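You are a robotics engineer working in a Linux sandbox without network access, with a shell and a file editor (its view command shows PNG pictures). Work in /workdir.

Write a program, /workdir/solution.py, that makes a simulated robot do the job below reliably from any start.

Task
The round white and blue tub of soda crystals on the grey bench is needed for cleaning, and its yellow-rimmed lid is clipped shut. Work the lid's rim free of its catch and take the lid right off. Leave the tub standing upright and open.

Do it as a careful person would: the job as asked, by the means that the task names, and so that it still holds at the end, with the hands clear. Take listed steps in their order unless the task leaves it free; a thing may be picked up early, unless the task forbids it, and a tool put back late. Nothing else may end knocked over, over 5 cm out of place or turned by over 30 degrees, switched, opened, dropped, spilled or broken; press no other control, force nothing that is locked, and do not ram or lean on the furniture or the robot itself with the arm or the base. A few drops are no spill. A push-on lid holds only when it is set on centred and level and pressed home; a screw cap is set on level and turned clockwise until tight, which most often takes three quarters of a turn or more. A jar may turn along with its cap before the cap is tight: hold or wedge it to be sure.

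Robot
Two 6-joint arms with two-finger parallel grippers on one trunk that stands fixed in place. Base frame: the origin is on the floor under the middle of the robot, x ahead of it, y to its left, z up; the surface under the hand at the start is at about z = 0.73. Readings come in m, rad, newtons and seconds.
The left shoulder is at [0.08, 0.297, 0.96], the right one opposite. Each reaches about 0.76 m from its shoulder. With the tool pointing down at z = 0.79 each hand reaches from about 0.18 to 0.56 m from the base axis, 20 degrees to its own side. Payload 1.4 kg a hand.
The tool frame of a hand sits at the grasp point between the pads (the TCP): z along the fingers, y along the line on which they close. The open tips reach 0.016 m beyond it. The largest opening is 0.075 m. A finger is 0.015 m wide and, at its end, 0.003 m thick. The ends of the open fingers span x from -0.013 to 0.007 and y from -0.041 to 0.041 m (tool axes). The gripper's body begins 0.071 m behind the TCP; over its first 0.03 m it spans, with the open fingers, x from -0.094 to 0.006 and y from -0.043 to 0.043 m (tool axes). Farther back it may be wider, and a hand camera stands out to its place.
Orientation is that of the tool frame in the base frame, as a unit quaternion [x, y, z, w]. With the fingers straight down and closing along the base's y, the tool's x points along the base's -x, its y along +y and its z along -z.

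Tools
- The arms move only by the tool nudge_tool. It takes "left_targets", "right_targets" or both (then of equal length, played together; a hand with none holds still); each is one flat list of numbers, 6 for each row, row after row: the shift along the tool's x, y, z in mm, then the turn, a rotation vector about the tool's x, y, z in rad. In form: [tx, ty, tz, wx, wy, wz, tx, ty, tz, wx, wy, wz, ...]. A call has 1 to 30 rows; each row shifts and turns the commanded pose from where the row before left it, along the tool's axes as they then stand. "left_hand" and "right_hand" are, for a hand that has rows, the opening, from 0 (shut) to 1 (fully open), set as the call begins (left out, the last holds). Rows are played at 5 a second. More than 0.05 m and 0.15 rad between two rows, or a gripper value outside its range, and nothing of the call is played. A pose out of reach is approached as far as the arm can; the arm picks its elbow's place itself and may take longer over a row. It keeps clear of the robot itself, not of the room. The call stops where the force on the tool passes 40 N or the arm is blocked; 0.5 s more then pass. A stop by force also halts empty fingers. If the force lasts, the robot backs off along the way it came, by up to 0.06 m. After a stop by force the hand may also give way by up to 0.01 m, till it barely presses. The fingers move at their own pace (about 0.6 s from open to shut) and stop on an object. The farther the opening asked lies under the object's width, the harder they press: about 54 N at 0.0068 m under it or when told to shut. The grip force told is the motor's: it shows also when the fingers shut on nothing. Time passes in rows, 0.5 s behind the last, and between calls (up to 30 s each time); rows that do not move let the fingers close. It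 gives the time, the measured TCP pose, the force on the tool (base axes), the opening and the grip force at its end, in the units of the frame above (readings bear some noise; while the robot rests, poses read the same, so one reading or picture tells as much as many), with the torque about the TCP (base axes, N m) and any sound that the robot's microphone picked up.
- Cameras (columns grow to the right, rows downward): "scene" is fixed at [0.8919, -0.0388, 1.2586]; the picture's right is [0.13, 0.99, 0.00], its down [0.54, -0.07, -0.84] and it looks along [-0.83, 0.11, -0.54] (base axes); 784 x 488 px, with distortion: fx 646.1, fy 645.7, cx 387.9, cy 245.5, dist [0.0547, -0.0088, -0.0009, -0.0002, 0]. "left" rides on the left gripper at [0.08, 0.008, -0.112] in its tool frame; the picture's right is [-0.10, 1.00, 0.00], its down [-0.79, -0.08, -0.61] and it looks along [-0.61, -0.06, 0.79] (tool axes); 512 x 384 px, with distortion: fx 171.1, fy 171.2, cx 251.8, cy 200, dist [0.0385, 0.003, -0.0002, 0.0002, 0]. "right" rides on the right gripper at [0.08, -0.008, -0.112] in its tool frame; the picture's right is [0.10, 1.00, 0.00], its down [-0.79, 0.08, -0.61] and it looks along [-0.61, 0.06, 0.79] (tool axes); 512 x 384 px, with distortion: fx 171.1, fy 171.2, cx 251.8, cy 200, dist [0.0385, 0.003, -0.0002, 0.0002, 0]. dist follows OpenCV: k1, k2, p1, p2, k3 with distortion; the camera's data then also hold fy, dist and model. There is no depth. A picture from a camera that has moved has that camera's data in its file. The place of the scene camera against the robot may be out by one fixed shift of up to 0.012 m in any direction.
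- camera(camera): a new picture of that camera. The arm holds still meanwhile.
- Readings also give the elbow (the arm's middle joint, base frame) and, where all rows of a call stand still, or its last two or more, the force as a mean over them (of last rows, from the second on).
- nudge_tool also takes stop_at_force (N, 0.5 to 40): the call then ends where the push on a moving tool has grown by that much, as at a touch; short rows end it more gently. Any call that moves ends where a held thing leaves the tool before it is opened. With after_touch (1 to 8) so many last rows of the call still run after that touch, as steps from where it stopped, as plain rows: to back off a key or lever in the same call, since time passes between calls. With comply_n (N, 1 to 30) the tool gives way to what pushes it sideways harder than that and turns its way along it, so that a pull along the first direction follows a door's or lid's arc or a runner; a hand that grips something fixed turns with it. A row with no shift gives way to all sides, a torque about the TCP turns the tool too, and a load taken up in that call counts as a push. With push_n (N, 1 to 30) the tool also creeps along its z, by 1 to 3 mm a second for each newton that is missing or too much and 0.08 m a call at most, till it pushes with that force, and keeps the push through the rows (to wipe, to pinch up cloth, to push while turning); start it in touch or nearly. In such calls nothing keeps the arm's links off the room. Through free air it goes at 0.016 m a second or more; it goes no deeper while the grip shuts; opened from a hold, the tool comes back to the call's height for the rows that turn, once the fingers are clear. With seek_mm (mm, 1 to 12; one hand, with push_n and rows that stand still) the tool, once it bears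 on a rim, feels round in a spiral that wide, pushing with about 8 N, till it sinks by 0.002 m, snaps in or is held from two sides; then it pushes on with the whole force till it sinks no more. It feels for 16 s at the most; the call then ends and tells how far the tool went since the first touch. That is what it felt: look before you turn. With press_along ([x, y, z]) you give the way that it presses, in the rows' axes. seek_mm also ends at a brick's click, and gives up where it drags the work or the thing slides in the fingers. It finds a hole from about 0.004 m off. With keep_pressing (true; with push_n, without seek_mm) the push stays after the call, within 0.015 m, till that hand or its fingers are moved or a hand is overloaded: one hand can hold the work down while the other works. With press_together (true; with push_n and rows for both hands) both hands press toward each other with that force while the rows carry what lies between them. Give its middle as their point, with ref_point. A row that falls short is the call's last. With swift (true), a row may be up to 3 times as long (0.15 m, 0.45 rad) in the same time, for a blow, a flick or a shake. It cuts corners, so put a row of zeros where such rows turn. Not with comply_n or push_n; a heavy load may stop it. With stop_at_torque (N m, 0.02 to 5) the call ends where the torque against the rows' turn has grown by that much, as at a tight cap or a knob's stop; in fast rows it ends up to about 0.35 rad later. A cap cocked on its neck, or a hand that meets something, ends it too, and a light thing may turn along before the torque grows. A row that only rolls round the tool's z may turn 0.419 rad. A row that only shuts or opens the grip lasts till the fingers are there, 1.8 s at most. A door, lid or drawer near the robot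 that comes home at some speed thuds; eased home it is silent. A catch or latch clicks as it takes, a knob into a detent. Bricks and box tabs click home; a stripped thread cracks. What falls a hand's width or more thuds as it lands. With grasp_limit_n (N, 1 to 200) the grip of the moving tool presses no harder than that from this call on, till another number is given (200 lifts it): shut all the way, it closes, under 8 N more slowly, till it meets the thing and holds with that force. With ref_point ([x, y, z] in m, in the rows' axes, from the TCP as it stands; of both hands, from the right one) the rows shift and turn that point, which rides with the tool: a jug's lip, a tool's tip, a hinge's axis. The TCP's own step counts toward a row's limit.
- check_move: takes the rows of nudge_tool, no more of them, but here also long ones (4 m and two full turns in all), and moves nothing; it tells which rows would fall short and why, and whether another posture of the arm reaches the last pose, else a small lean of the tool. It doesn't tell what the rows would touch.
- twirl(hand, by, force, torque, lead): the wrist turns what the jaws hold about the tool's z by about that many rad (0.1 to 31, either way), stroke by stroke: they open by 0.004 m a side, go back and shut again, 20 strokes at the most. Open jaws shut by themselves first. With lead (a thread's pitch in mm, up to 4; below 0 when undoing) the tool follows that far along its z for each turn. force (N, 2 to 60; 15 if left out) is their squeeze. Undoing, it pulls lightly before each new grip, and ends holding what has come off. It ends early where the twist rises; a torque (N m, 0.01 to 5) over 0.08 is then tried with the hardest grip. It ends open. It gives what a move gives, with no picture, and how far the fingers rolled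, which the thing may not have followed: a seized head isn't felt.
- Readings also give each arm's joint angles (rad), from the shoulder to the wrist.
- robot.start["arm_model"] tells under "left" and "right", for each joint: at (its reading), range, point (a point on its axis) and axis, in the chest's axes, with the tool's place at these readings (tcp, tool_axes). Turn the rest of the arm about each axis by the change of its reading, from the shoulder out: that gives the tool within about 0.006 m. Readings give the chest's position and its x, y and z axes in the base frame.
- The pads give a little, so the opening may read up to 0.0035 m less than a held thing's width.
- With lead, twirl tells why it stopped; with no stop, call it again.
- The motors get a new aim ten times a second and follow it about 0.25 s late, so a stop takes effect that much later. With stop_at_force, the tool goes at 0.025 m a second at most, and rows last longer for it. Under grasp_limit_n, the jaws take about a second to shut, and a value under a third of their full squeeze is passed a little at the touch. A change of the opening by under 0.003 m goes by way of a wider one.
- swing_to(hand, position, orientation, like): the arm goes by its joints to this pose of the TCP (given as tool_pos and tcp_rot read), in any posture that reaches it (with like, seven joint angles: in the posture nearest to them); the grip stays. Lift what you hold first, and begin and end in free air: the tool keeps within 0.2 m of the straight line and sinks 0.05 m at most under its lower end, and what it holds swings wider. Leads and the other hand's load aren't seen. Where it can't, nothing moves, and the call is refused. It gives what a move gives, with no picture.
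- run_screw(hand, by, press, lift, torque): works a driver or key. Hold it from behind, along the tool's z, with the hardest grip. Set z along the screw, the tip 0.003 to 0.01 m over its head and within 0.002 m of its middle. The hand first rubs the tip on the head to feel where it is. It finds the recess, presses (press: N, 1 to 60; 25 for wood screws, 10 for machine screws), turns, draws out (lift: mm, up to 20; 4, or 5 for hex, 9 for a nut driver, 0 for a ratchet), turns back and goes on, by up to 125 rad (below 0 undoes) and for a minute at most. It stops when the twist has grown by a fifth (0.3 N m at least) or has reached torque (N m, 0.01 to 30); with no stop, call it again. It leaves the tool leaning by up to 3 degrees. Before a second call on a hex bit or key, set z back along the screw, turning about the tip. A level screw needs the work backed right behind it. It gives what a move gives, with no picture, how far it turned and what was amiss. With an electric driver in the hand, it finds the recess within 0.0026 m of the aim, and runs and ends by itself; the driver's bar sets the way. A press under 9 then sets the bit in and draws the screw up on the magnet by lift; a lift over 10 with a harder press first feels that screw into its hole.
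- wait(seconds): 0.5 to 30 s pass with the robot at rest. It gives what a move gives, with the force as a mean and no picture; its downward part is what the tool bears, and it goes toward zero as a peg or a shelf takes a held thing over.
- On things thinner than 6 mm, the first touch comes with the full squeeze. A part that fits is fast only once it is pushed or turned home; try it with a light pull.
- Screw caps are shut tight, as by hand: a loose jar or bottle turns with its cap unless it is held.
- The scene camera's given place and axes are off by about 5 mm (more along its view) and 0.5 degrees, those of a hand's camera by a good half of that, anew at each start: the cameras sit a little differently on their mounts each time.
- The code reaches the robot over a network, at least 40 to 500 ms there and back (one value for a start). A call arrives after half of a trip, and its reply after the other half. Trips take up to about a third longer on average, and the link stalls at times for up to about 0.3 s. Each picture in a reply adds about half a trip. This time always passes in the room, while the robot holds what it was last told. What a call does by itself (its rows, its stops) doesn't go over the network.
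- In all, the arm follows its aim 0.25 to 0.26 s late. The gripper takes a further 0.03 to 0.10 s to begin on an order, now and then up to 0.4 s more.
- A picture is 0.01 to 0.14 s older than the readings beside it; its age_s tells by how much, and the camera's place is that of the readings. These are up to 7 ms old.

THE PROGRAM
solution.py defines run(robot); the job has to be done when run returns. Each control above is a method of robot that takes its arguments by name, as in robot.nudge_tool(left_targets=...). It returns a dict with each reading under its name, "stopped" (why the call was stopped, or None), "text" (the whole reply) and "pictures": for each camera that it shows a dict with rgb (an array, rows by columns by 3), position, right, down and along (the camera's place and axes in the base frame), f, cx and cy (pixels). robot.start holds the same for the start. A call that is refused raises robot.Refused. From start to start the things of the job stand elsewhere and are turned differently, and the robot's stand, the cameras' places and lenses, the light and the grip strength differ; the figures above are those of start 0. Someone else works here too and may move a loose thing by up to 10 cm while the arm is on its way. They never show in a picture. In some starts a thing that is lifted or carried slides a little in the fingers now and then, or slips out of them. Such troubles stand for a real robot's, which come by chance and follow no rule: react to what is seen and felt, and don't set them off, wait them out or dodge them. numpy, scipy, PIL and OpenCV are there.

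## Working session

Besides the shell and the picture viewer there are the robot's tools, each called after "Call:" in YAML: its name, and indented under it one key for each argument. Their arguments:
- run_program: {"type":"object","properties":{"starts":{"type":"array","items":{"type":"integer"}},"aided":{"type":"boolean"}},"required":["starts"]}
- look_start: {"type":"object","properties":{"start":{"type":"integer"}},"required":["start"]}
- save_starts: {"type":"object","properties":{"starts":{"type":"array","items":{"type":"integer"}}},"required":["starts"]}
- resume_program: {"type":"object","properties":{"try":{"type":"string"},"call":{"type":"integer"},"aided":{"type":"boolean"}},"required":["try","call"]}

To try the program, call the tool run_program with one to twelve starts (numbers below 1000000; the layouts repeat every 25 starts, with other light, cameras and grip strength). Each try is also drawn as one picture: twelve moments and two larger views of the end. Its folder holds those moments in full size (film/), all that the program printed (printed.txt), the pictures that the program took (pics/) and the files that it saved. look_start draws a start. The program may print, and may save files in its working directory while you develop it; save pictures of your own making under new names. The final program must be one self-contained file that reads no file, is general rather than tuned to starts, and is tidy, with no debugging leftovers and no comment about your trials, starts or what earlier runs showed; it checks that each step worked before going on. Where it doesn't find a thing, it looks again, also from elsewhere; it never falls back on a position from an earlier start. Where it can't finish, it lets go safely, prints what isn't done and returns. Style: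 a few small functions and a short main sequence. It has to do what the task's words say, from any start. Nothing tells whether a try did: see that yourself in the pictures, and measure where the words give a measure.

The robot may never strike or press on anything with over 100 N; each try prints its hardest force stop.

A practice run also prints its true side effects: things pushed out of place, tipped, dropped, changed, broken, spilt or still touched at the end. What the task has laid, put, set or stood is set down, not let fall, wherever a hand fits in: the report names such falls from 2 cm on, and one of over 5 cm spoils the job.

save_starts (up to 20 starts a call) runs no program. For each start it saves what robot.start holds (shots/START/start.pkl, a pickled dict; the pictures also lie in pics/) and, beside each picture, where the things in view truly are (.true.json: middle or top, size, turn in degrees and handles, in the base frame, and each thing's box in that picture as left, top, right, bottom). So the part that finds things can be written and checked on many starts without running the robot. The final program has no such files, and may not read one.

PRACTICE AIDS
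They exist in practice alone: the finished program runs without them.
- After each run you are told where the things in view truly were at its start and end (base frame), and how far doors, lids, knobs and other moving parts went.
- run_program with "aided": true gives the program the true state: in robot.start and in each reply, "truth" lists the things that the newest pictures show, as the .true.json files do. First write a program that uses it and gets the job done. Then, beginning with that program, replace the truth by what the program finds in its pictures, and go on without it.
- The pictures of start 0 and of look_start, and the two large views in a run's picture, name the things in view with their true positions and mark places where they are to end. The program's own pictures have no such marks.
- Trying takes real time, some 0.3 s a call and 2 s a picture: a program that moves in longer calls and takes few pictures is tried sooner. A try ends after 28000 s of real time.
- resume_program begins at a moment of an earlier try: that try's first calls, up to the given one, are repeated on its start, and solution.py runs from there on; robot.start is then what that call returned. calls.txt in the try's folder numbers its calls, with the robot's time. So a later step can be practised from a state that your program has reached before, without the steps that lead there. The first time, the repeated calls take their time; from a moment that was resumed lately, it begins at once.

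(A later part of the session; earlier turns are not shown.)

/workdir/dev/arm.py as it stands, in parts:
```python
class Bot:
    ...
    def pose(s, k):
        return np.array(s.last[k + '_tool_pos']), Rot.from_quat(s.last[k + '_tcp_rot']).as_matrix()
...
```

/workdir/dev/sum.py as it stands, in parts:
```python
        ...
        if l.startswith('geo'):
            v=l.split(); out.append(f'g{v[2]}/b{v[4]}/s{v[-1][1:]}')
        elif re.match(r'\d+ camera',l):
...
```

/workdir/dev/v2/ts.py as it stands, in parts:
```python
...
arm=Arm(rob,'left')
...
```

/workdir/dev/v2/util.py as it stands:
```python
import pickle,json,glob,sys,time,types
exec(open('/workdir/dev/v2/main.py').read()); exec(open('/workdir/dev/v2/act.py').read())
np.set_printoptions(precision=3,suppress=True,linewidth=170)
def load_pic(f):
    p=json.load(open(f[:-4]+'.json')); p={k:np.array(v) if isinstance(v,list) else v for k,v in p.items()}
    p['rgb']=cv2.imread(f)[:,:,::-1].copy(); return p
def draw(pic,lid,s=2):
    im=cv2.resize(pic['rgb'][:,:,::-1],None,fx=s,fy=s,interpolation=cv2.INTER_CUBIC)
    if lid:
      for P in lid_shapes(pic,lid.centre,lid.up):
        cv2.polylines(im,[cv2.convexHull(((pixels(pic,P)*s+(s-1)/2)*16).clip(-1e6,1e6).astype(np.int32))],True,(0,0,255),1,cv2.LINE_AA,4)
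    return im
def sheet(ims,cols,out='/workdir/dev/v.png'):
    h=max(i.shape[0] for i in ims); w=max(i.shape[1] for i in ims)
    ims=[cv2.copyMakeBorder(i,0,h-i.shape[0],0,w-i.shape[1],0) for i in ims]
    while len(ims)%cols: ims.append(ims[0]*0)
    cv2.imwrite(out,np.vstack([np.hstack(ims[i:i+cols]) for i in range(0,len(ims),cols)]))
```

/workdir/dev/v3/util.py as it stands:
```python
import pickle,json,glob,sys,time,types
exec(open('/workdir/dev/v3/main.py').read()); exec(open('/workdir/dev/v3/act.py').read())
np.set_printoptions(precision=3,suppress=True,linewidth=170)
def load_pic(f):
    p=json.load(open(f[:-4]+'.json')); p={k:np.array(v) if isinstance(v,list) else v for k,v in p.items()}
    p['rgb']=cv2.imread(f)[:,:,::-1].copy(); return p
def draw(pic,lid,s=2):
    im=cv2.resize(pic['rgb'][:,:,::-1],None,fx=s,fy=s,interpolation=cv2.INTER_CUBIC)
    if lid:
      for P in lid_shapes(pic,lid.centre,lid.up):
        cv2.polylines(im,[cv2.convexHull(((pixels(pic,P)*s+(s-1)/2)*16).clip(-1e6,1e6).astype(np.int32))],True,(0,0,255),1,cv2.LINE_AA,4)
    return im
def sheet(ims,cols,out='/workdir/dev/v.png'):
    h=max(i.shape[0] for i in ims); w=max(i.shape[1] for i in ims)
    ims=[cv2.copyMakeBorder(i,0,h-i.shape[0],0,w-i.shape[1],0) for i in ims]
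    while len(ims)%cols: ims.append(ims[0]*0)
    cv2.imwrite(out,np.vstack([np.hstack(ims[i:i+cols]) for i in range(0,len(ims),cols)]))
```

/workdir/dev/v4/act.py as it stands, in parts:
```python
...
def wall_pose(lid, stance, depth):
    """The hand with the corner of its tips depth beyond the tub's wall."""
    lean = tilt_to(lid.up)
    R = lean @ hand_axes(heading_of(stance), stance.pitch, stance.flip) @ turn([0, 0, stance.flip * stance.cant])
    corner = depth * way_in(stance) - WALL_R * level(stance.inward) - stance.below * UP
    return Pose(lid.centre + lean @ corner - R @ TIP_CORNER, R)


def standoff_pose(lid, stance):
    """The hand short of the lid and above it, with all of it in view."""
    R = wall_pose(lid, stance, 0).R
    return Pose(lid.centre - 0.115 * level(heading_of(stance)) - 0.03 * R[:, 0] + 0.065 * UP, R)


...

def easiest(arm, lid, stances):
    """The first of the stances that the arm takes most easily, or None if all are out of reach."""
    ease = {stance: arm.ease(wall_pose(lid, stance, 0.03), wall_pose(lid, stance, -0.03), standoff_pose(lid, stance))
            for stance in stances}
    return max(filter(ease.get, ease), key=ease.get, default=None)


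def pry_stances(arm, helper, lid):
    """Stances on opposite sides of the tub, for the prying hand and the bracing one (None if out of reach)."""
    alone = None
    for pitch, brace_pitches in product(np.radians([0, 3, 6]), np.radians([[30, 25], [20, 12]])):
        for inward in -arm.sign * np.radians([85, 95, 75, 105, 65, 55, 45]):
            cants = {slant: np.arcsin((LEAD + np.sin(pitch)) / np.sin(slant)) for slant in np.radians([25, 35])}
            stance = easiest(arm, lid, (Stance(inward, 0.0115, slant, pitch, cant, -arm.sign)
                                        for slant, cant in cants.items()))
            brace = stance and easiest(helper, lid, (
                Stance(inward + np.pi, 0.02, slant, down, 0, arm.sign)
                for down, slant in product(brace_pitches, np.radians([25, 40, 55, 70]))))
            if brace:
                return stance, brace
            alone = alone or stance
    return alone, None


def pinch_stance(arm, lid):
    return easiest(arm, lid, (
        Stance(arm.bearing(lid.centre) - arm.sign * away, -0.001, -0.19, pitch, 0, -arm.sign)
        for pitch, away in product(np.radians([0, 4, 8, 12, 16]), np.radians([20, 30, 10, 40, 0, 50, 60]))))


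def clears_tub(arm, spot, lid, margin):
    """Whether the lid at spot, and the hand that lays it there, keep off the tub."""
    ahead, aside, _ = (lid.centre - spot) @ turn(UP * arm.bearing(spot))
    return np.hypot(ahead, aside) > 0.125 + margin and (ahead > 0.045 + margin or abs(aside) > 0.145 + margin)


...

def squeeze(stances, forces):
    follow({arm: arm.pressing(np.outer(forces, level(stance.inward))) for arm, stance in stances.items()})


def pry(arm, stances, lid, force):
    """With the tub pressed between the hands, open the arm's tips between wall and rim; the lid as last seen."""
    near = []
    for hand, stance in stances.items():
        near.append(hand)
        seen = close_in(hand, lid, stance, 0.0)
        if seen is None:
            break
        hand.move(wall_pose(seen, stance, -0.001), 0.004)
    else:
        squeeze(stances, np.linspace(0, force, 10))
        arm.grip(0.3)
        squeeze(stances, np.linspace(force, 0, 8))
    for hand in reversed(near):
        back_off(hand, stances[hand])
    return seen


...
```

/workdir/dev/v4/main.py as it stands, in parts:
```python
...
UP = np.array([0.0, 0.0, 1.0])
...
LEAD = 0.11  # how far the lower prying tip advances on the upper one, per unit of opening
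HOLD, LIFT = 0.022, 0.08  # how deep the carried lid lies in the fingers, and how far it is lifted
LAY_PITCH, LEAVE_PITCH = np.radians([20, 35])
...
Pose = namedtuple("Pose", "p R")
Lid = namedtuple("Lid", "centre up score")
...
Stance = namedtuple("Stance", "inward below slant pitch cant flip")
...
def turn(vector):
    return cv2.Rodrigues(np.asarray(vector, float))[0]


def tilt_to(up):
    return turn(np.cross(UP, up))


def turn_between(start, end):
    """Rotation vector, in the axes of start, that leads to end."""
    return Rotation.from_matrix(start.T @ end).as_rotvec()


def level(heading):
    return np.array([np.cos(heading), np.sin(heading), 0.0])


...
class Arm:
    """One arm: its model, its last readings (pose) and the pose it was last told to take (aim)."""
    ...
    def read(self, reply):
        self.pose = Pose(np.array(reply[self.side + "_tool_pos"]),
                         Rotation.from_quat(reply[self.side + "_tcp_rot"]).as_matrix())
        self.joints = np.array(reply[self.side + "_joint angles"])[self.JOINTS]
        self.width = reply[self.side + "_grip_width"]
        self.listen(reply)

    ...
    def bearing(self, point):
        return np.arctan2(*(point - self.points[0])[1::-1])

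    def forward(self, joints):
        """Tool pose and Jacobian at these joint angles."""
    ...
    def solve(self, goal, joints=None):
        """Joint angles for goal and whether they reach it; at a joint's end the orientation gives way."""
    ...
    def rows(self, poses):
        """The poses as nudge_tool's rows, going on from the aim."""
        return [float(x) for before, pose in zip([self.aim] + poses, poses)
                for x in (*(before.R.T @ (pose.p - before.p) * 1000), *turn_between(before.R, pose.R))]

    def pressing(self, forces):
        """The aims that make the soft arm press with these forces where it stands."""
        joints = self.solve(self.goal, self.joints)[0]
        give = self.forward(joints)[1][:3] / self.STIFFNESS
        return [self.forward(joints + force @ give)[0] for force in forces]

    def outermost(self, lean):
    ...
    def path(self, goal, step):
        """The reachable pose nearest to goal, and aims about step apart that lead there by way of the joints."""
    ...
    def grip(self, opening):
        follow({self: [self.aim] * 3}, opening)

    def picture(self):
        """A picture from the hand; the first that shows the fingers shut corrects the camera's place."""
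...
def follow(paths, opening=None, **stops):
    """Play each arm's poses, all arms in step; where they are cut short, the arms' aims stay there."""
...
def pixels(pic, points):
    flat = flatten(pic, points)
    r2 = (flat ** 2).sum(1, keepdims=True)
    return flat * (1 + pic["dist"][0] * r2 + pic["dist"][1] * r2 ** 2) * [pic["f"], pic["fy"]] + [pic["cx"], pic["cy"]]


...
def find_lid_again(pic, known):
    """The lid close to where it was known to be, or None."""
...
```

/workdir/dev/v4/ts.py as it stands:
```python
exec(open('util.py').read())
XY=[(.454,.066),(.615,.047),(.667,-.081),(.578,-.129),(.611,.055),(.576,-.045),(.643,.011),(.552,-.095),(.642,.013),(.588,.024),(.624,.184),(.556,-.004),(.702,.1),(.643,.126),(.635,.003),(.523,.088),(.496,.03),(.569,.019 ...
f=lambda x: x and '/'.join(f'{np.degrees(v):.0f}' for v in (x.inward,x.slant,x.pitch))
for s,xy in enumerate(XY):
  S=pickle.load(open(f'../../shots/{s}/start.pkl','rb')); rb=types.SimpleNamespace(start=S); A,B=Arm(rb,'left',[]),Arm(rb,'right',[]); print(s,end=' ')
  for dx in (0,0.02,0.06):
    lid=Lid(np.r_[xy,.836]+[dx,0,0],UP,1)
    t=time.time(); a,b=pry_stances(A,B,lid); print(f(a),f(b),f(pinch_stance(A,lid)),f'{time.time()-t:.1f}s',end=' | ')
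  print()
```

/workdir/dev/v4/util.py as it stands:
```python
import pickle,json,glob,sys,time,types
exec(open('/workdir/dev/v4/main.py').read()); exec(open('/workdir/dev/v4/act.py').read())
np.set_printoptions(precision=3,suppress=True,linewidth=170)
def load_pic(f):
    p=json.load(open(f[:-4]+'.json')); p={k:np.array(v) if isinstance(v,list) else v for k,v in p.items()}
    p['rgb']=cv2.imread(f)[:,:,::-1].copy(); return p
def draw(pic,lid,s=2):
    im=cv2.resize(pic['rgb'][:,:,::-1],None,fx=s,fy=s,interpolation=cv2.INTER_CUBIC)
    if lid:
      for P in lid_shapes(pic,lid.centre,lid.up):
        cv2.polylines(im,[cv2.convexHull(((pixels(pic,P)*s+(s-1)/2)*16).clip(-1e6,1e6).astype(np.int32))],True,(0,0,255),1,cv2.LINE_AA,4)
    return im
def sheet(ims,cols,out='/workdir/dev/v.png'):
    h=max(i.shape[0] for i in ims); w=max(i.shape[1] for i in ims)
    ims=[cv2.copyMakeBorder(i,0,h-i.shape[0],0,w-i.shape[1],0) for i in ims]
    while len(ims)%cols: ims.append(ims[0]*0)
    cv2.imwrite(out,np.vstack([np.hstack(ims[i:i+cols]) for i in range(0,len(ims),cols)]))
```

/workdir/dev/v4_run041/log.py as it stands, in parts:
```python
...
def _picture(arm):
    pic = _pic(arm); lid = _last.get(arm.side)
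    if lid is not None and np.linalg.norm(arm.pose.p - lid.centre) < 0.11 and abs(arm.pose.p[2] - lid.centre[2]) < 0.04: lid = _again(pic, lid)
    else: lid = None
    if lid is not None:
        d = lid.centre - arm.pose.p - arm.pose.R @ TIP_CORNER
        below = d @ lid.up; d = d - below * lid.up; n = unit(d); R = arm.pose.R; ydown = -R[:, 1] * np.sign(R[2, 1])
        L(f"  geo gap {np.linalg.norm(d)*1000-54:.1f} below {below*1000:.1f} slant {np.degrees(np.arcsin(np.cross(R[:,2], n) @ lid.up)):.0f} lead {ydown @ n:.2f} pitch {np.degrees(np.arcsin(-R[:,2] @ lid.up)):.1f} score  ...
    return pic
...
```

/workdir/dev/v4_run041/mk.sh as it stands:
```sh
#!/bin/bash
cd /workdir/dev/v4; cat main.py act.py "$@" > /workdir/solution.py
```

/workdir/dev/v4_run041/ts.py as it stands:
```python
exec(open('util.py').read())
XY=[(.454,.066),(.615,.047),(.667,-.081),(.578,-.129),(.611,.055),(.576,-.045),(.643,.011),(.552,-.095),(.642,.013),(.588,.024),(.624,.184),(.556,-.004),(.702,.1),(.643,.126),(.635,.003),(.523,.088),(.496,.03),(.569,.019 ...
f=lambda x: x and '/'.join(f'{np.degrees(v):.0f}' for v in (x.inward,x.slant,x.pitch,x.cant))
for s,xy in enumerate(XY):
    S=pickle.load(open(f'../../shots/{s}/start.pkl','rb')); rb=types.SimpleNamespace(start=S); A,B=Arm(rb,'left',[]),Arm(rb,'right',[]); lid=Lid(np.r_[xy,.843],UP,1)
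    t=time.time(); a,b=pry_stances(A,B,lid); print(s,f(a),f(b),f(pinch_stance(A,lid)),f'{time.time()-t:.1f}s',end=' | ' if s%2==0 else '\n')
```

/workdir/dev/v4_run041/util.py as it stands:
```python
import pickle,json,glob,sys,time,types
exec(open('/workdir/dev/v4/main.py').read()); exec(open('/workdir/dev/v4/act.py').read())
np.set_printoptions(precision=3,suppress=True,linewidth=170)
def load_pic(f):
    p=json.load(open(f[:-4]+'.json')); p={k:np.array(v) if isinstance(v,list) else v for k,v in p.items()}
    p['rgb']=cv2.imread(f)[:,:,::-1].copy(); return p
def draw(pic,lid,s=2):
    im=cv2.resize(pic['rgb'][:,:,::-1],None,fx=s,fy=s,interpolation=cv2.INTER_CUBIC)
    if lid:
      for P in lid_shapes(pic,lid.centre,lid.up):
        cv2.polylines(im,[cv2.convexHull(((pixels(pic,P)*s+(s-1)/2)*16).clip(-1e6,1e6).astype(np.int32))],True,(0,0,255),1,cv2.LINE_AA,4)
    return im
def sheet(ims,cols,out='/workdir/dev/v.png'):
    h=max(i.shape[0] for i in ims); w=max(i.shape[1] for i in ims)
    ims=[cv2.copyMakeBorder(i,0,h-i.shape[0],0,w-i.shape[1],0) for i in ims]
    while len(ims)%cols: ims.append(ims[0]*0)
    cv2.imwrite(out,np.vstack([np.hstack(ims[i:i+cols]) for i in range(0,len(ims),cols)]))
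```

View /tmp/m.png

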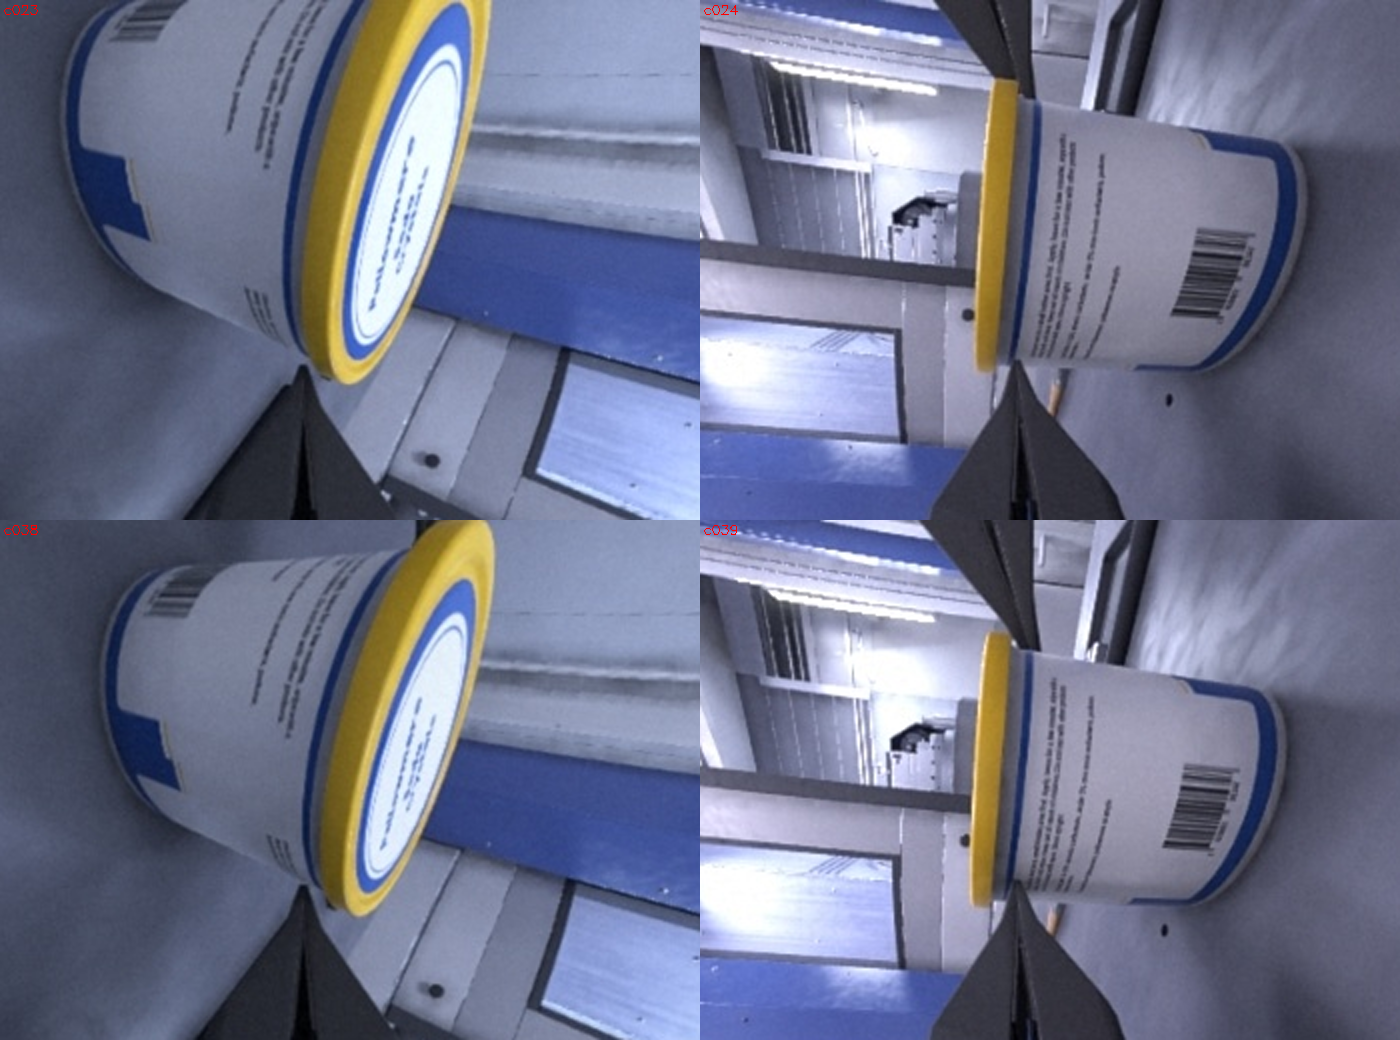

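```bash
cd /workdir; cat > /tmp/a.py <<'E'
exec(open('/workdir/dev/v4/util.py').read())
for side,px,c,tip in (('right',(189,36),(.683,.069,.853),(.6787,.0225)),('left',(351.5,131.5),(.719,.0595,.812),(.7048,.1067))):
    f=sorted(glob.glob(f'/workdir/runs/043_start420/pics/*_{side}.png'))[-1]
    pic=load_pic(f); lid=find_lid_again(pic,Lid(np.array(c),UP,0)); print(f,lid)
    T=tilt_to(lid.up); best=None
    A,H=np.meshgrid(np.radians(np.arange(90,270,.25)),np.arange(0.04,0.1,.0005)); A=A.ravel();H=H.ravel()
    r=0.054-0.006*H/0.1
    P=lid.centre+np.column_stack([r*np.cos(A),r*np.sin(A),-H])@T.T
    vis=((pic['position']-P)[:,:2]*np.column_stack([np.cos(A),np.sin(A)])).sum(1)>0
    d=np.linalg.norm(pixels(pic,P)-px,axis=1)+1000*~vis; i=d.argmin(); print(side,np.degrees(A[i]),H[i],d[i])
E
python3 /tmp/a.py; for d in runs/04[12]_*; do echo -n "$d "; grep -B1 -A2 "RF" $d/log.txt | head -4 | sed -E 's/.*rows (\[[^]]*\]) F (\[[^]]*\]).*q \[.*\]( RF.*|.*)$/\1 \3/' | tr '\n' ' ' | cut -c1-200; grep pry_st $d/log.txt | head -1 | cut -c17-; done
```

```text
/workdir/runs/043_start420/pics/044_right.png Lid(centre=array([0.681, 0.072, 0.857]), up=array([-0.042, -0.025,  0.999]), score=np.float64(0.7656128830173244))
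right 154.0 0.07700000000000004 0.1955712706420508
/workdir/runs/043_start420/pics/045_left.png Lid(centre=array([0.718, 0.058, 0.807]), up=array([0.074, 0.005, 0.997]), score=np.float64(0.9773826830719287))
left 156.0 0.07750000000000004 0.053212481581740335
runs/041_start400 [456.7 138.8 825.3]  [455.9 135.1 826.6]  [456.5 135.7 828. ]  heard: pop [458.2 138.4 828. ]  
 (St(in -105 sl 25 p 0 c 15 -1) St(in 75 sl 25 p 30 c 0 1))
runs/041_start409 [550.3 105.4 832.8]  [545.8  95.9 833.2]  [545.5  96.5 835.7]  heard: pop [548.5 102.  834.3]  
 (St(in -85 sl 25 p 0 c 15 -1) St(in 95 sl 25 p 30 c 0 1))
runs/041_start413 [625.8 200.8 823.3]  [624.5 194.1 824.4]  [625.3 194.8 827.7]  heard: pop [627.1 200.5 827. ]  
 (St(in -85 sl 25 p 0 c 15 -1) St(in 95 sl 55 p 30 c 0 1))
runs/041_start414 [617.8  72.9 829.3]  [615.6  68.3 830.2]  [616.5  69.1 835.7]  heard: pop [618.6  73.2 834.7]  
 (St(in -85 sl 25 p 0 c 15 -1) St(in 95 sl 40 p 30 c 0 1))
runs/041_start415 [507.3 164.9 824.2]  [504.7 159.  823.8]  [503.4 158.2 821.6]  heard: pop [505.7 163.3 822.3]  
 (St(in -85 sl 25 p 0 c 15 -1) St(in 95 sl 25 p 30 c 0 1))
runs/041_start417 [562.1  92.  825. ]  [557.9  85.4 824.9]  [557.9  85.4 825.4]  heard: pop [560.4  90.1 824.9]  
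 (St(in -85 sl 25 p 0 c 15 -1) St(in 95 sl 25 p 30 c 0 1))
runs/041_start419 [558.3 189.5 812.7]  [556.4 185.1 813.1]  [557.2 185.3 815.4]  heard: pop [558.5 188.2 813. ]  
 (St(in -85 sl 25 p 0 c 15 -1) St(in 95 sl 25 p 30 c 0 1))
runs/041_start420  (St(in -85 sl 25 p 0 c 15 -1) St(in 95 sl 55 p 30 c 0 1))
runs/041_start422 [417.8  87.6 824.7]  [412.4  80.8 824.3]  [412.   80.7 823.3]  heard: pop [416.5  84.5 823.8]  
 (St(in -105 sl 25 p 3 c 23 -1) St(in 75 sl 25 p 30 c 0 1))
runs/041_start423 [564.1 131.3 816.1]  [560.9 127.8 815.7]  [562.2 129.  819. ]  heard: pop [563.7 133.1 817.9]  
 (St(in -85 sl 25 p 0 c 15 -1) St(in 95 sl 25 p 30 c 0 1))
runs/042_start420 [703.5 131.7 799.2]  [695.4 108.  800.8]  [686.3  92.2 796.4]  [702.7 129.3 796.3]  
 (St(in -85 sl 35 p 0 c 11 -1) St(in 95 sl 70 p 30 c 0 1))
runs/042_start502 [632.3 -13.3 848.1]  [630.4 -18.8 849.9]  [630.5 -18.2 851. ]  heard: pop [633.9 -12.7 850.4]  
 (St(in -85 sl 35 p 0 c 11 -1) St(in 95 sl 55 p 30 c 0 1))
runs/042_start510 [616.6 248.5 828.2]  [616.9 245.6 827.2]  [618.9 246.5 831.8]  heard: pop [619.4 250.1 830.8]  
 (St(in -85 sl 25 p 0 c 15 -1) St(in 95 sl 70 p 30 c 0 1))
runs/042_start512 [688.2 170.5 828.9]  [686.3 166.7 828.7]  [686.1 166.9 832.8]  heard: pop [688.6 170.8 831.1]  
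 (St(in -85 sl 35 p 0 c 11 -1) St(in 95 sl 70 p 25 c 0 1))
runs/042_start520 [707.9 131.2 798.5]  [702.3 123.4 794.1]  [703.3 123.6 799. ]  heard: pop [706.1 128.8 798.4]  
 (St(in -85 sl 35 p 0 c 11 -1) St(in 95 sl 70 p 30 c 0 1))
runs/042_start524 [649.3 -81.5 821.6]  [646.1 -88.  825. ]  [646.7 -86.8 831. ]  heard: pop [651.  -81.9 826.9]  
 (St(in -85 sl 35 p 0 c 11 -1) St(in 95 sl 55 p 30 c 0 1))
```

```bash
cd /workdir/dev/v4; python3 - <<'E'
a=open('act.py').read()
i=a.index('def easiest'); j=a.index('def clears_tub')
a=a[:i]+'''def easiest(arm, lid, stances):
    """How easily the arm takes the best of the stances, and that stance; earlier ones are preferred."""
    rated = [(arm.ease(wall_pose(lid, stance, 0.02), wall_pose(lid, stance, -0.03), standoff_pose(lid, stance))
              * 0.99 ** rank, stance) for rank, stance in enumerate(stances)]
    return max(rated) if max(rated)[0] else (0, None)


def pry_stances(arm, helper, lid):
    """Stances on opposite sides of the tub, for the prying hand and the bracing one (None if out of reach)."""
    pairs = []
    for rank, inward in enumerate(-arm.sign * np.radians([85, 95, 75, 105, 65, 55, 45])):
        ease, stance = easiest(arm, lid, (
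            Stance(inward, 0.0115, slant, pitch, np.arcsin((LEAD + np.sin(pitch)) / np.sin(slant)), -arm.sign)
            for pitch, slant in product(np.radians([0, 3, 6]), np.radians([25, 35]))))
        brace_ease, brace = easiest(helper, lid, (
            Stance(inward + np.pi + arm.sign * SETBACK, 0.02, slant, pitch, 0, arm.sign)
            for pitch, slant in product(np.radians([30, 22, 14]), np.radians([33, 48, 63, 78]))))
        pairs.append((ease * (0.1 + brace_ease) * 0.995 ** rank, -rank, stance, brace))
    return max(pairs)[2:]


def pinch_stance(arm, lid):
    return easiest(arm, lid, (
        Stance(arm.bearing(lid.centre) - arm.sign * away, -0.001, -0.19, pitch, 0, -arm.sign)
        for pitch, away in product(np.radians([0, 4, 8, 12, 16]), np.radians([20, 30, 10, 40, 0, 50, 60]))))[1]


'''+a[j:]
open('act.py','w').write(a)
m=open('main.py').read()
m=m.replace('''HOLD, LIFT =''','''SETBACK = np.radians(8)  # the brace starts this far beyond opposite, as pressing tips slide toward the robot
HOLD, LIFT =''')
open('main.py','w').write(m)
t=open('ts.py').read()
t=t.replace("print(f(a),f(b),f(pinch_stance(A,lid)),f'{time.time()-t:.1f}s',end=' | ')","q=lambda arm,s: s and f'{arm.solve(wall_pose(lid,s,0))[0][2]:.2f}'; print(f(a),q(A,a),f(b),q(B,b),f(pinch_stance(A,lid)),end=' | ')").replace("(0,0.02,0.06)","(-0.02,0,0.02,0.05)").replace("  print()","  print(f'{time.time()-t:.1f}s')")
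open('ts.py','w').write(t)
E
python3 ts.py
```

```text
0 -95/25/3 2.15 93/33/30 2.17 -62/-11/4 | -95/25/3 2.06 93/33/30 2.08 -61/-11/4 | -105/35/0 1.89 83/33/30 2.15 -59/-11/4 | -95/25/0 1.78 93/33/30 1.84 -68/-11/0 | 0.7s
1 -85/25/0 1.51 103/33/30 0.94 -45/-11/0 | -95/25/0 1.06 93/33/30 1.16 -44/-11/0 | -85/25/0 1.24 103/48/30 1.03 -44/-11/0 | -85/25/0 0.98 103/63/30 1.11 -43/-11/0 | 1.0s
2 -85/25/0 0.97 103/48/30 1.02 -53/-11/0 | -85/35/0 1.05 103/63/30 1.25 -42/-11/0 | -75/35/0 1.15 113/78/30 1.11 -41/-11/0 | -75/35/6 0.95 113/78/22 0.94 -30/-11/0 | 1.4s
3 -85/25/0 1.50 103/33/30 1.21 -61/-11/0 | -85/25/0 1.38 103/33/30 1.03 -60/-11/0 | -85/25/0 1.24 103/48/30 1.38 -59/-11/0 | -85/25/0 1.00 103/48/30 1.15 -57/-11/0 | 0.9s
4 -85/25/0 1.54 103/33/30 0.97 -45/-11/0 | -95/25/0 1.10 93/33/30 1.18 -44/-11/0 | -95/25/0 0.90 93/33/30 1.00 -43/-11/0 | -85/25/0 1.02 103/63/30 1.12 -42/-11/0 | 1.0s
5 -85/25/0 1.66 103/33/30 1.34 -55/-11/0 | -85/25/0 1.55 103/33/30 1.18 -54/-11/0 | -85/25/0 1.43 103/33/30 0.98 -53/-11/0 | -85/25/0 1.22 103/48/30 1.21 -51/-11/0 | 0.8s
6 -95/25/0 0.96 93/33/30 1.15 -47/-11/0 | -85/25/0 1.16 103/48/30 1.02 -46/-11/0 | -85/25/0 0.98 103/63/30 1.20 -46/-11/0 | -85/35/0 0.98 103/78/30 1.19 -45/-11/0 | 1.1s
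7 -85/25/0 1.71 103/33/30 1.46 -60/-11/0 | -85/25/0 1.60 103/33/30 1.32 -59/-11/0 | -85/25/0 1.49 103/33/30 1.16 -58/-11/0 | -95/25/0 0.98 93/33/30 1.32 -56/-11/0 | 0.8s
8 -95/25/0 0.97 93/33/30 1.15 -47/-11/0 | -85/25/0 1.17 103/48/30 1.02 -46/-11/0 | -85/25/0 0.98 103/63/30 1.20 -45/-11/0 | -85/35/0 0.99 103/78/30 1.19 -44/-11/0 | 1.1s
9 -85/25/0 1.66 103/33/30 1.23 -49/-11/0 | -85/25/0 1.55 103/33/30 1.05 -48/-11/0 | -95/25/0 1.11 93/33/30 1.26 -47/-11/0 | -85/25/0 1.21 103/48/30 1.05 -46/-11/0 | 0.8s
10 -85/25/0 1.36 103/63/30 1.12 -42/-11/0 | -85/25/0 1.22 103/78/30 1.08 -32/-11/0 | -85/25/0 1.05 103/78/22 1.05 -31/-11/0 | -85/35/0 1.09 103/78/14 0.84 -31/-11/0 | 1.4s
11 -85/25/0 1.81 103/33/30 1.48 -63/-11/0 | -85/25/0 1.71 103/33/30 1.34 -52/-11/0 | -85/25/0 1.60 103/33/30 1.18 -51/-11/0 | -95/25/0 1.11 93/33/30 1.30 -49/-11/0 | 0.7s
12 -85/35/0 1.11 103/78/22 1.13 -38/-11/0 | -85/35/3 0.96 103/78/14 1.01 -37/-11/0 | -85/35/6 0.76 103/78/14 0.80 -37/-11/0 | -55/25/0 1.19 None None -26/-11/0 | 1.9s
13 -95/25/0 0.94 93/48/30 1.21 -37/-11/0 | -85/25/0 1.15 103/63/30 1.05 -37/-11/0 | -85/25/0 0.96 103/78/30 1.05 -36/-11/0 | -85/35/0 0.99 103/78/14 0.98 -35/-11/0 | 1.3s
14 -95/25/0 1.03 93/33/30 1.22 -48/-11/0 | -85/25/0 1.21 103/48/30 1.10 -47/-11/0 | -85/25/0 1.04 103/63/30 1.27 -47/-11/0 | -85/35/0 1.05 103/63/30 1.01 -45/-11/0 | 1.1s
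15 -95/25/0 1.78 93/33/30 1.81 -66/-11/0 | -95/25/0 1.68 93/33/30 1.70 -65/-11/0 | -85/25/0 1.80 103/33/30 1.32 -54/-11/0 | -85/25/0 1.64 103/33/30 1.07 -52/-11/0 | 0.7s
16 -105/25/0 1.71 83/33/30 2.20 -73/-11/0 | -95/25/0 1.82 93/33/30 1.93 -62/-11/0 | -95/25/0 1.72 93/33/30 1.83 -61/-11/0 | -85/25/0 1.78 103/33/30 1.38 -59/-11/0 | 0.7s
17 -85/25/0 1.76 103/33/30 1.37 -60/-11/0 | -85/25/0 1.65 103/33/30 1.22 -49/-11/0 | -85/25/0 1.53 103/33/30 1.04 -48/-11/0 | -95/25/0 1.01 93/33/30 1.17 -47/-11/0 | 0.8s
18 -85/25/0 1.66 103/33/30 1.30 -53/-11/0 | -85/25/0 1.55 103/33/30 1.14 -52/-11/0 | -85/25/0 1.43 103/33/30 0.93 -51/-11/0 | -85/25/0 1.22 103/48/30 1.16 -49/-11/0 | 0.8s
19 -85/25/0 1.82 103/33/30 1.30 -61/-11/0 | -85/25/0 1.72 103/33/30 1.15 -50/-11/0 | -85/25/0 1.61 103/33/30 0.96 -49/-11/0 | -95/25/0 1.12 93/33/30 1.07 -38/-11/0 | 0.7s
20 -85/35/0 1.20 103/63/30 1.00 -41/-11/0 | -85/35/0 1.02 103/78/30 1.05 -41/-11/0 | -85/35/6 0.90 103/78/22 1.00 -40/-11/0 | -55/25/0 1.25 None None -29/-11/0 | 1.7s
21 -95/25/0 1.26 93/33/30 1.28 -42/-11/0 | -95/25/0 1.09 93/33/30 1.12 -42/-11/0 | -85/25/0 1.27 103/48/30 0.98 -41/-11/0 | -85/25/0 1.02 103/63/30 1.04 -40/-11/0 | 1.0s
22 -105/25/6 2.20 83/33/30 2.62 -72/-11/4 | -105/25/3 2.08 83/33/30 2.54 -70/-11/4 | -105/25/3 1.99 83/33/30 2.46 -69/-11/4 | -105/25/0 1.81 83/33/30 2.33 -77/-11/0 | 0.7s
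23 -85/25/0 1.85 103/33/30 1.43 -56/-11/0 | -85/25/0 1.75 103/33/30 1.28 -55/-11/0 | -85/25/0 1.64 103/33/30 1.12 -54/-11/0 | -95/25/0 1.16 93/33/30 1.22 -43/-11/0 | 0.7s
24 -85/35/0 1.09 103/48/30 1.03 -48/-11/0 | -75/35/0 1.16 113/63/30 0.92 -47/-11/0 | -75/35/3 1.04 113/78/30 1.18 -36/-11/0 | -65/35/6 0.99 123/78/14 0.62 -35/-11/4 | 1.4s
```

```bash
cd /workdir; cut -c1-260 runs/042_start420/log.txt | tail -22; tail -4 runs/042_start420/calls.txt
```

```text
90 camera left
  geo gap 33.6 below -31.3 slant -39 lead 0.11 pitch -4.4 score 0.72
91 t=145.5 l 2 rows [702.2 156.3 742.4] F [-0.4, 0.6, -2.2] w 0.0 38.4 q [-0.02  1.87  0.41 -0.48  0.68  1.76]
92 camera left
  geo gap 35.4 below 21.5 slant -15 lead 0.03 pitch 1.3 score 0.96
93 t=148.2 l 2 rows [737.6 158.5 798.3] F [-3.1, -0.1, 3.1] w 0.0 38.5 q [-0.01  1.84  0.29 -0.43  0.79  1.75] stopped in row 2 (left hand): the arm was blocked; the commanded pose is now the measured one
94 camera left
95 t=150.3 l 4 rows [731.1 138.4 770.8] F [10.1, -0.2, -4.8] w 0.0 38.5 q [ 0.03  1.8   0.43 -0.44  0.84  1.73]
96 camera left
  geo gap 14.7 below 14.4 slant -26 lead 0.04 pitch 3.4 score 0.99
97 t=152.8 l 4 rows [740.2 135.7 772.6] F [-5.1, 0.2, 2.4] w 0.0 38.5 q [ 0.04  1.77  0.48 -0.48  0.93  1.73]
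98 camera left
  geo gap 22.4 below 41.2 slant -20 lead -0.05 pitch 8.3 score 0.88
99 t=156.2 l 7 rows [759.9 131.9 794.4] F [0.3, 0.7, 1.1] w 0.0 38.4 q [ 0.07  1.76  0.42 -0.44  1.05  1.71]
100 camera left
  geo gap 9.0 below 7.0 slant -46 lead 0.08 pitch 3.4 score 0.85
  close_in -> Lid([781.3  55.2 798.8] [ 0.094 -0.011] 0.85)
101 t=159.0 l 5 rows [754.4 126.3 783.4] F [0.6, 0.7, 1.3] w 0.0 38.7 q [ 0.07  1.75  0.45 -0.42  1.04  1.7 ]
102 t=162.1 l 10 rows [724.   56.5 793.8] F [-11.2, 1.7, 5.7] w 0.0 38.4 q [ 0.16  1.72  0.5  -0.47  0.95  1.7 ] RF [-0.4, -0.3, 0.5] stopped in row 10 (left hand): the arm was blocked; the commanded pose is now the measured one
103 t=163.5 l 3 rows [720.8  56.6 778.7] F [2.8, -0.7, -1.9] w 0.022 0.1 q [ 0.16  1.75  0.47 -0.44  0.95  1.7 ]
104 t=165.7 l 5 rows [727.1  71.8 891.8] F [-14.4, 1.8, 3.4] w 0.022 0.1 q [ 0.15  1.3   0.91 -0.38  1.    1.68] stopped in row 5 (left hand): the arm was blocked (hand on the other arm); the commanded pose is now the measured one
105 t=166.9 r 3 rows [665.9  82.9 956.7] F [11.4, 4.9, -2.0] w 0.0 38.6 q [ 0.44  1.09  0.99 -0.24  1.3   1.56]
102 162.1 s nudge_tool
103 163.5 s nudge_tool
104 165.7 s nudge_tool
105 166.9 s nudge_tool
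```

```bash
cd /workdir; grep pry_st runs/042_start420/log.txt | tail -1;  cat > /tmp/a.py <<'E'
exec(open('/workdir/dev/v4/util.py').read())
S=pickle.load(open(f'/workdir/shots/20/start.pkl','rb')); rb=types.SimpleNamespace(start=S); A=Arm(rb,'left',[])
A.joints=np.array([ 0.15,1.3,0.91,-0.38,1.,1.68]); A.goal=A.aim=A.pose=A.forward(A.joints)[0]; print(A.pose.p)
g,poses=A.path(Pose(A.goal.p-0.035*level(np.radians(-67)),A.goal.R),0.01); print(np.array(A.rows(poses)).reshape(-1,6))
E
python3 /tmp/a.py; grep -n -i "refus\|row 1" -r runs/042_start420/*.txt | head
```

```text
  pry_stances -> (St(in -85 sl 35 p 0 c 11 -1) St(in 95 sl 70 p 25 c 0 1))
[0.725 0.072 0.888]
[[-4.674 -1.379 -8.744  0.003  0.001  0.003]
 [-4.333 -1.243 -9.027  0.003  0.001  0.003]
 [-3.98  -1.108 -9.296  0.003  0.001  0.003]
 [-2.637 -0.716 -6.839  0.002  0.001  0.002]]
runs/042_start420/log.txt:151:102 t=162.1 l 10 rows [724.   56.5 793.8] F [-11.2, 1.7, 5.7] w 0.0 38.4 q [ 0.16  1.72  0.5  -0.47  0.95  1.7 ] RF [-0.4, -0.3, 0.5] stopped in row 10 (left hand): the arm was blocked; the commanded pose is now the measured one
runs/042_start420/printed.txt:1:Not done: row 1 steps farther than a row can; nothing moved
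```

```bash
cd /workdir/dev/v4; python3 - <<'E'
a=open('act.py').read()
a=a.replace('''def squeeze(stances, forces):
    follow({arm: arm.pressing(np.outer(forces, level(stance.inward))) for arm, stance in stances.items()})
''','''def squeeze(stances, force):
    """Ease the hands' push toward the tub's middle up or down to this force."""
    follow({arm: between(arm.aim, arm.pressing(force * level(stance.inward))) for arm, stance in stances.items()})
''')
a=a.replace('''        squeeze(stances, np.linspace(0, force, 10))
        arm.grip(0.3)
        squeeze(stances, np.linspace(force, 0, 8))
''','''        squeeze(stances, force)
        for hand in stances: hand.picture()  #DEV
        arm.grip(0.3)
        squeeze(stances, 0)
''')
open('act.py','w').write(a)
m=open('main.py').read()
m=m.replace('''    def pressing(self, forces):
        """The aims that make the soft arm press with these forces where it stands."""
        joints = self.solve(self.goal, self.joints)[0]
        give = self.forward(joints)[1][:3] / self.STIFFNESS
        return [self.forward(joints + force @ give)[0] for force in forces]
''','''    def pressing(self, force):
        """The aim that makes the soft arm press with this force where it stands."""
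        joints = self.solve(self.goal, self.joints)[0]
        return self.forward(joints + force @ self.forward(joints)[1][:3] / self.STIFFNESS)[0]
''')
m=m.replace('''def level(heading):''','''def between(start, end):
    """Ten even steps from one pose to another."""
    return [Pose(start.p + share * (end.p - start.p), start.R @ turn(share * turn_between(start.R, end.R)))
            for share in np.linspace(0.1, 1, 10)]


def level(heading):''')
open('main.py','w').write(m)
l=open('log.py').read()
l=l.replace("score {lid.score:.2f}\")","az {np.degrees(np.arctan2(n[1],n[0])):.0f} score {lid.score:.2f}\")")
open('log.py','w').write(l)
s=open('../sum.py').read()
s=s.replace("f'g{v[2]}/b{v[4]}/s{v[-1][1:]}'","f'g{v[2]}/b{v[4]}/a{v[-3]}/s{v[-1][1:]}'")
open('../sum.py','w').write(s)
E
./mk.sh log.py
```

```text
(no output)
```

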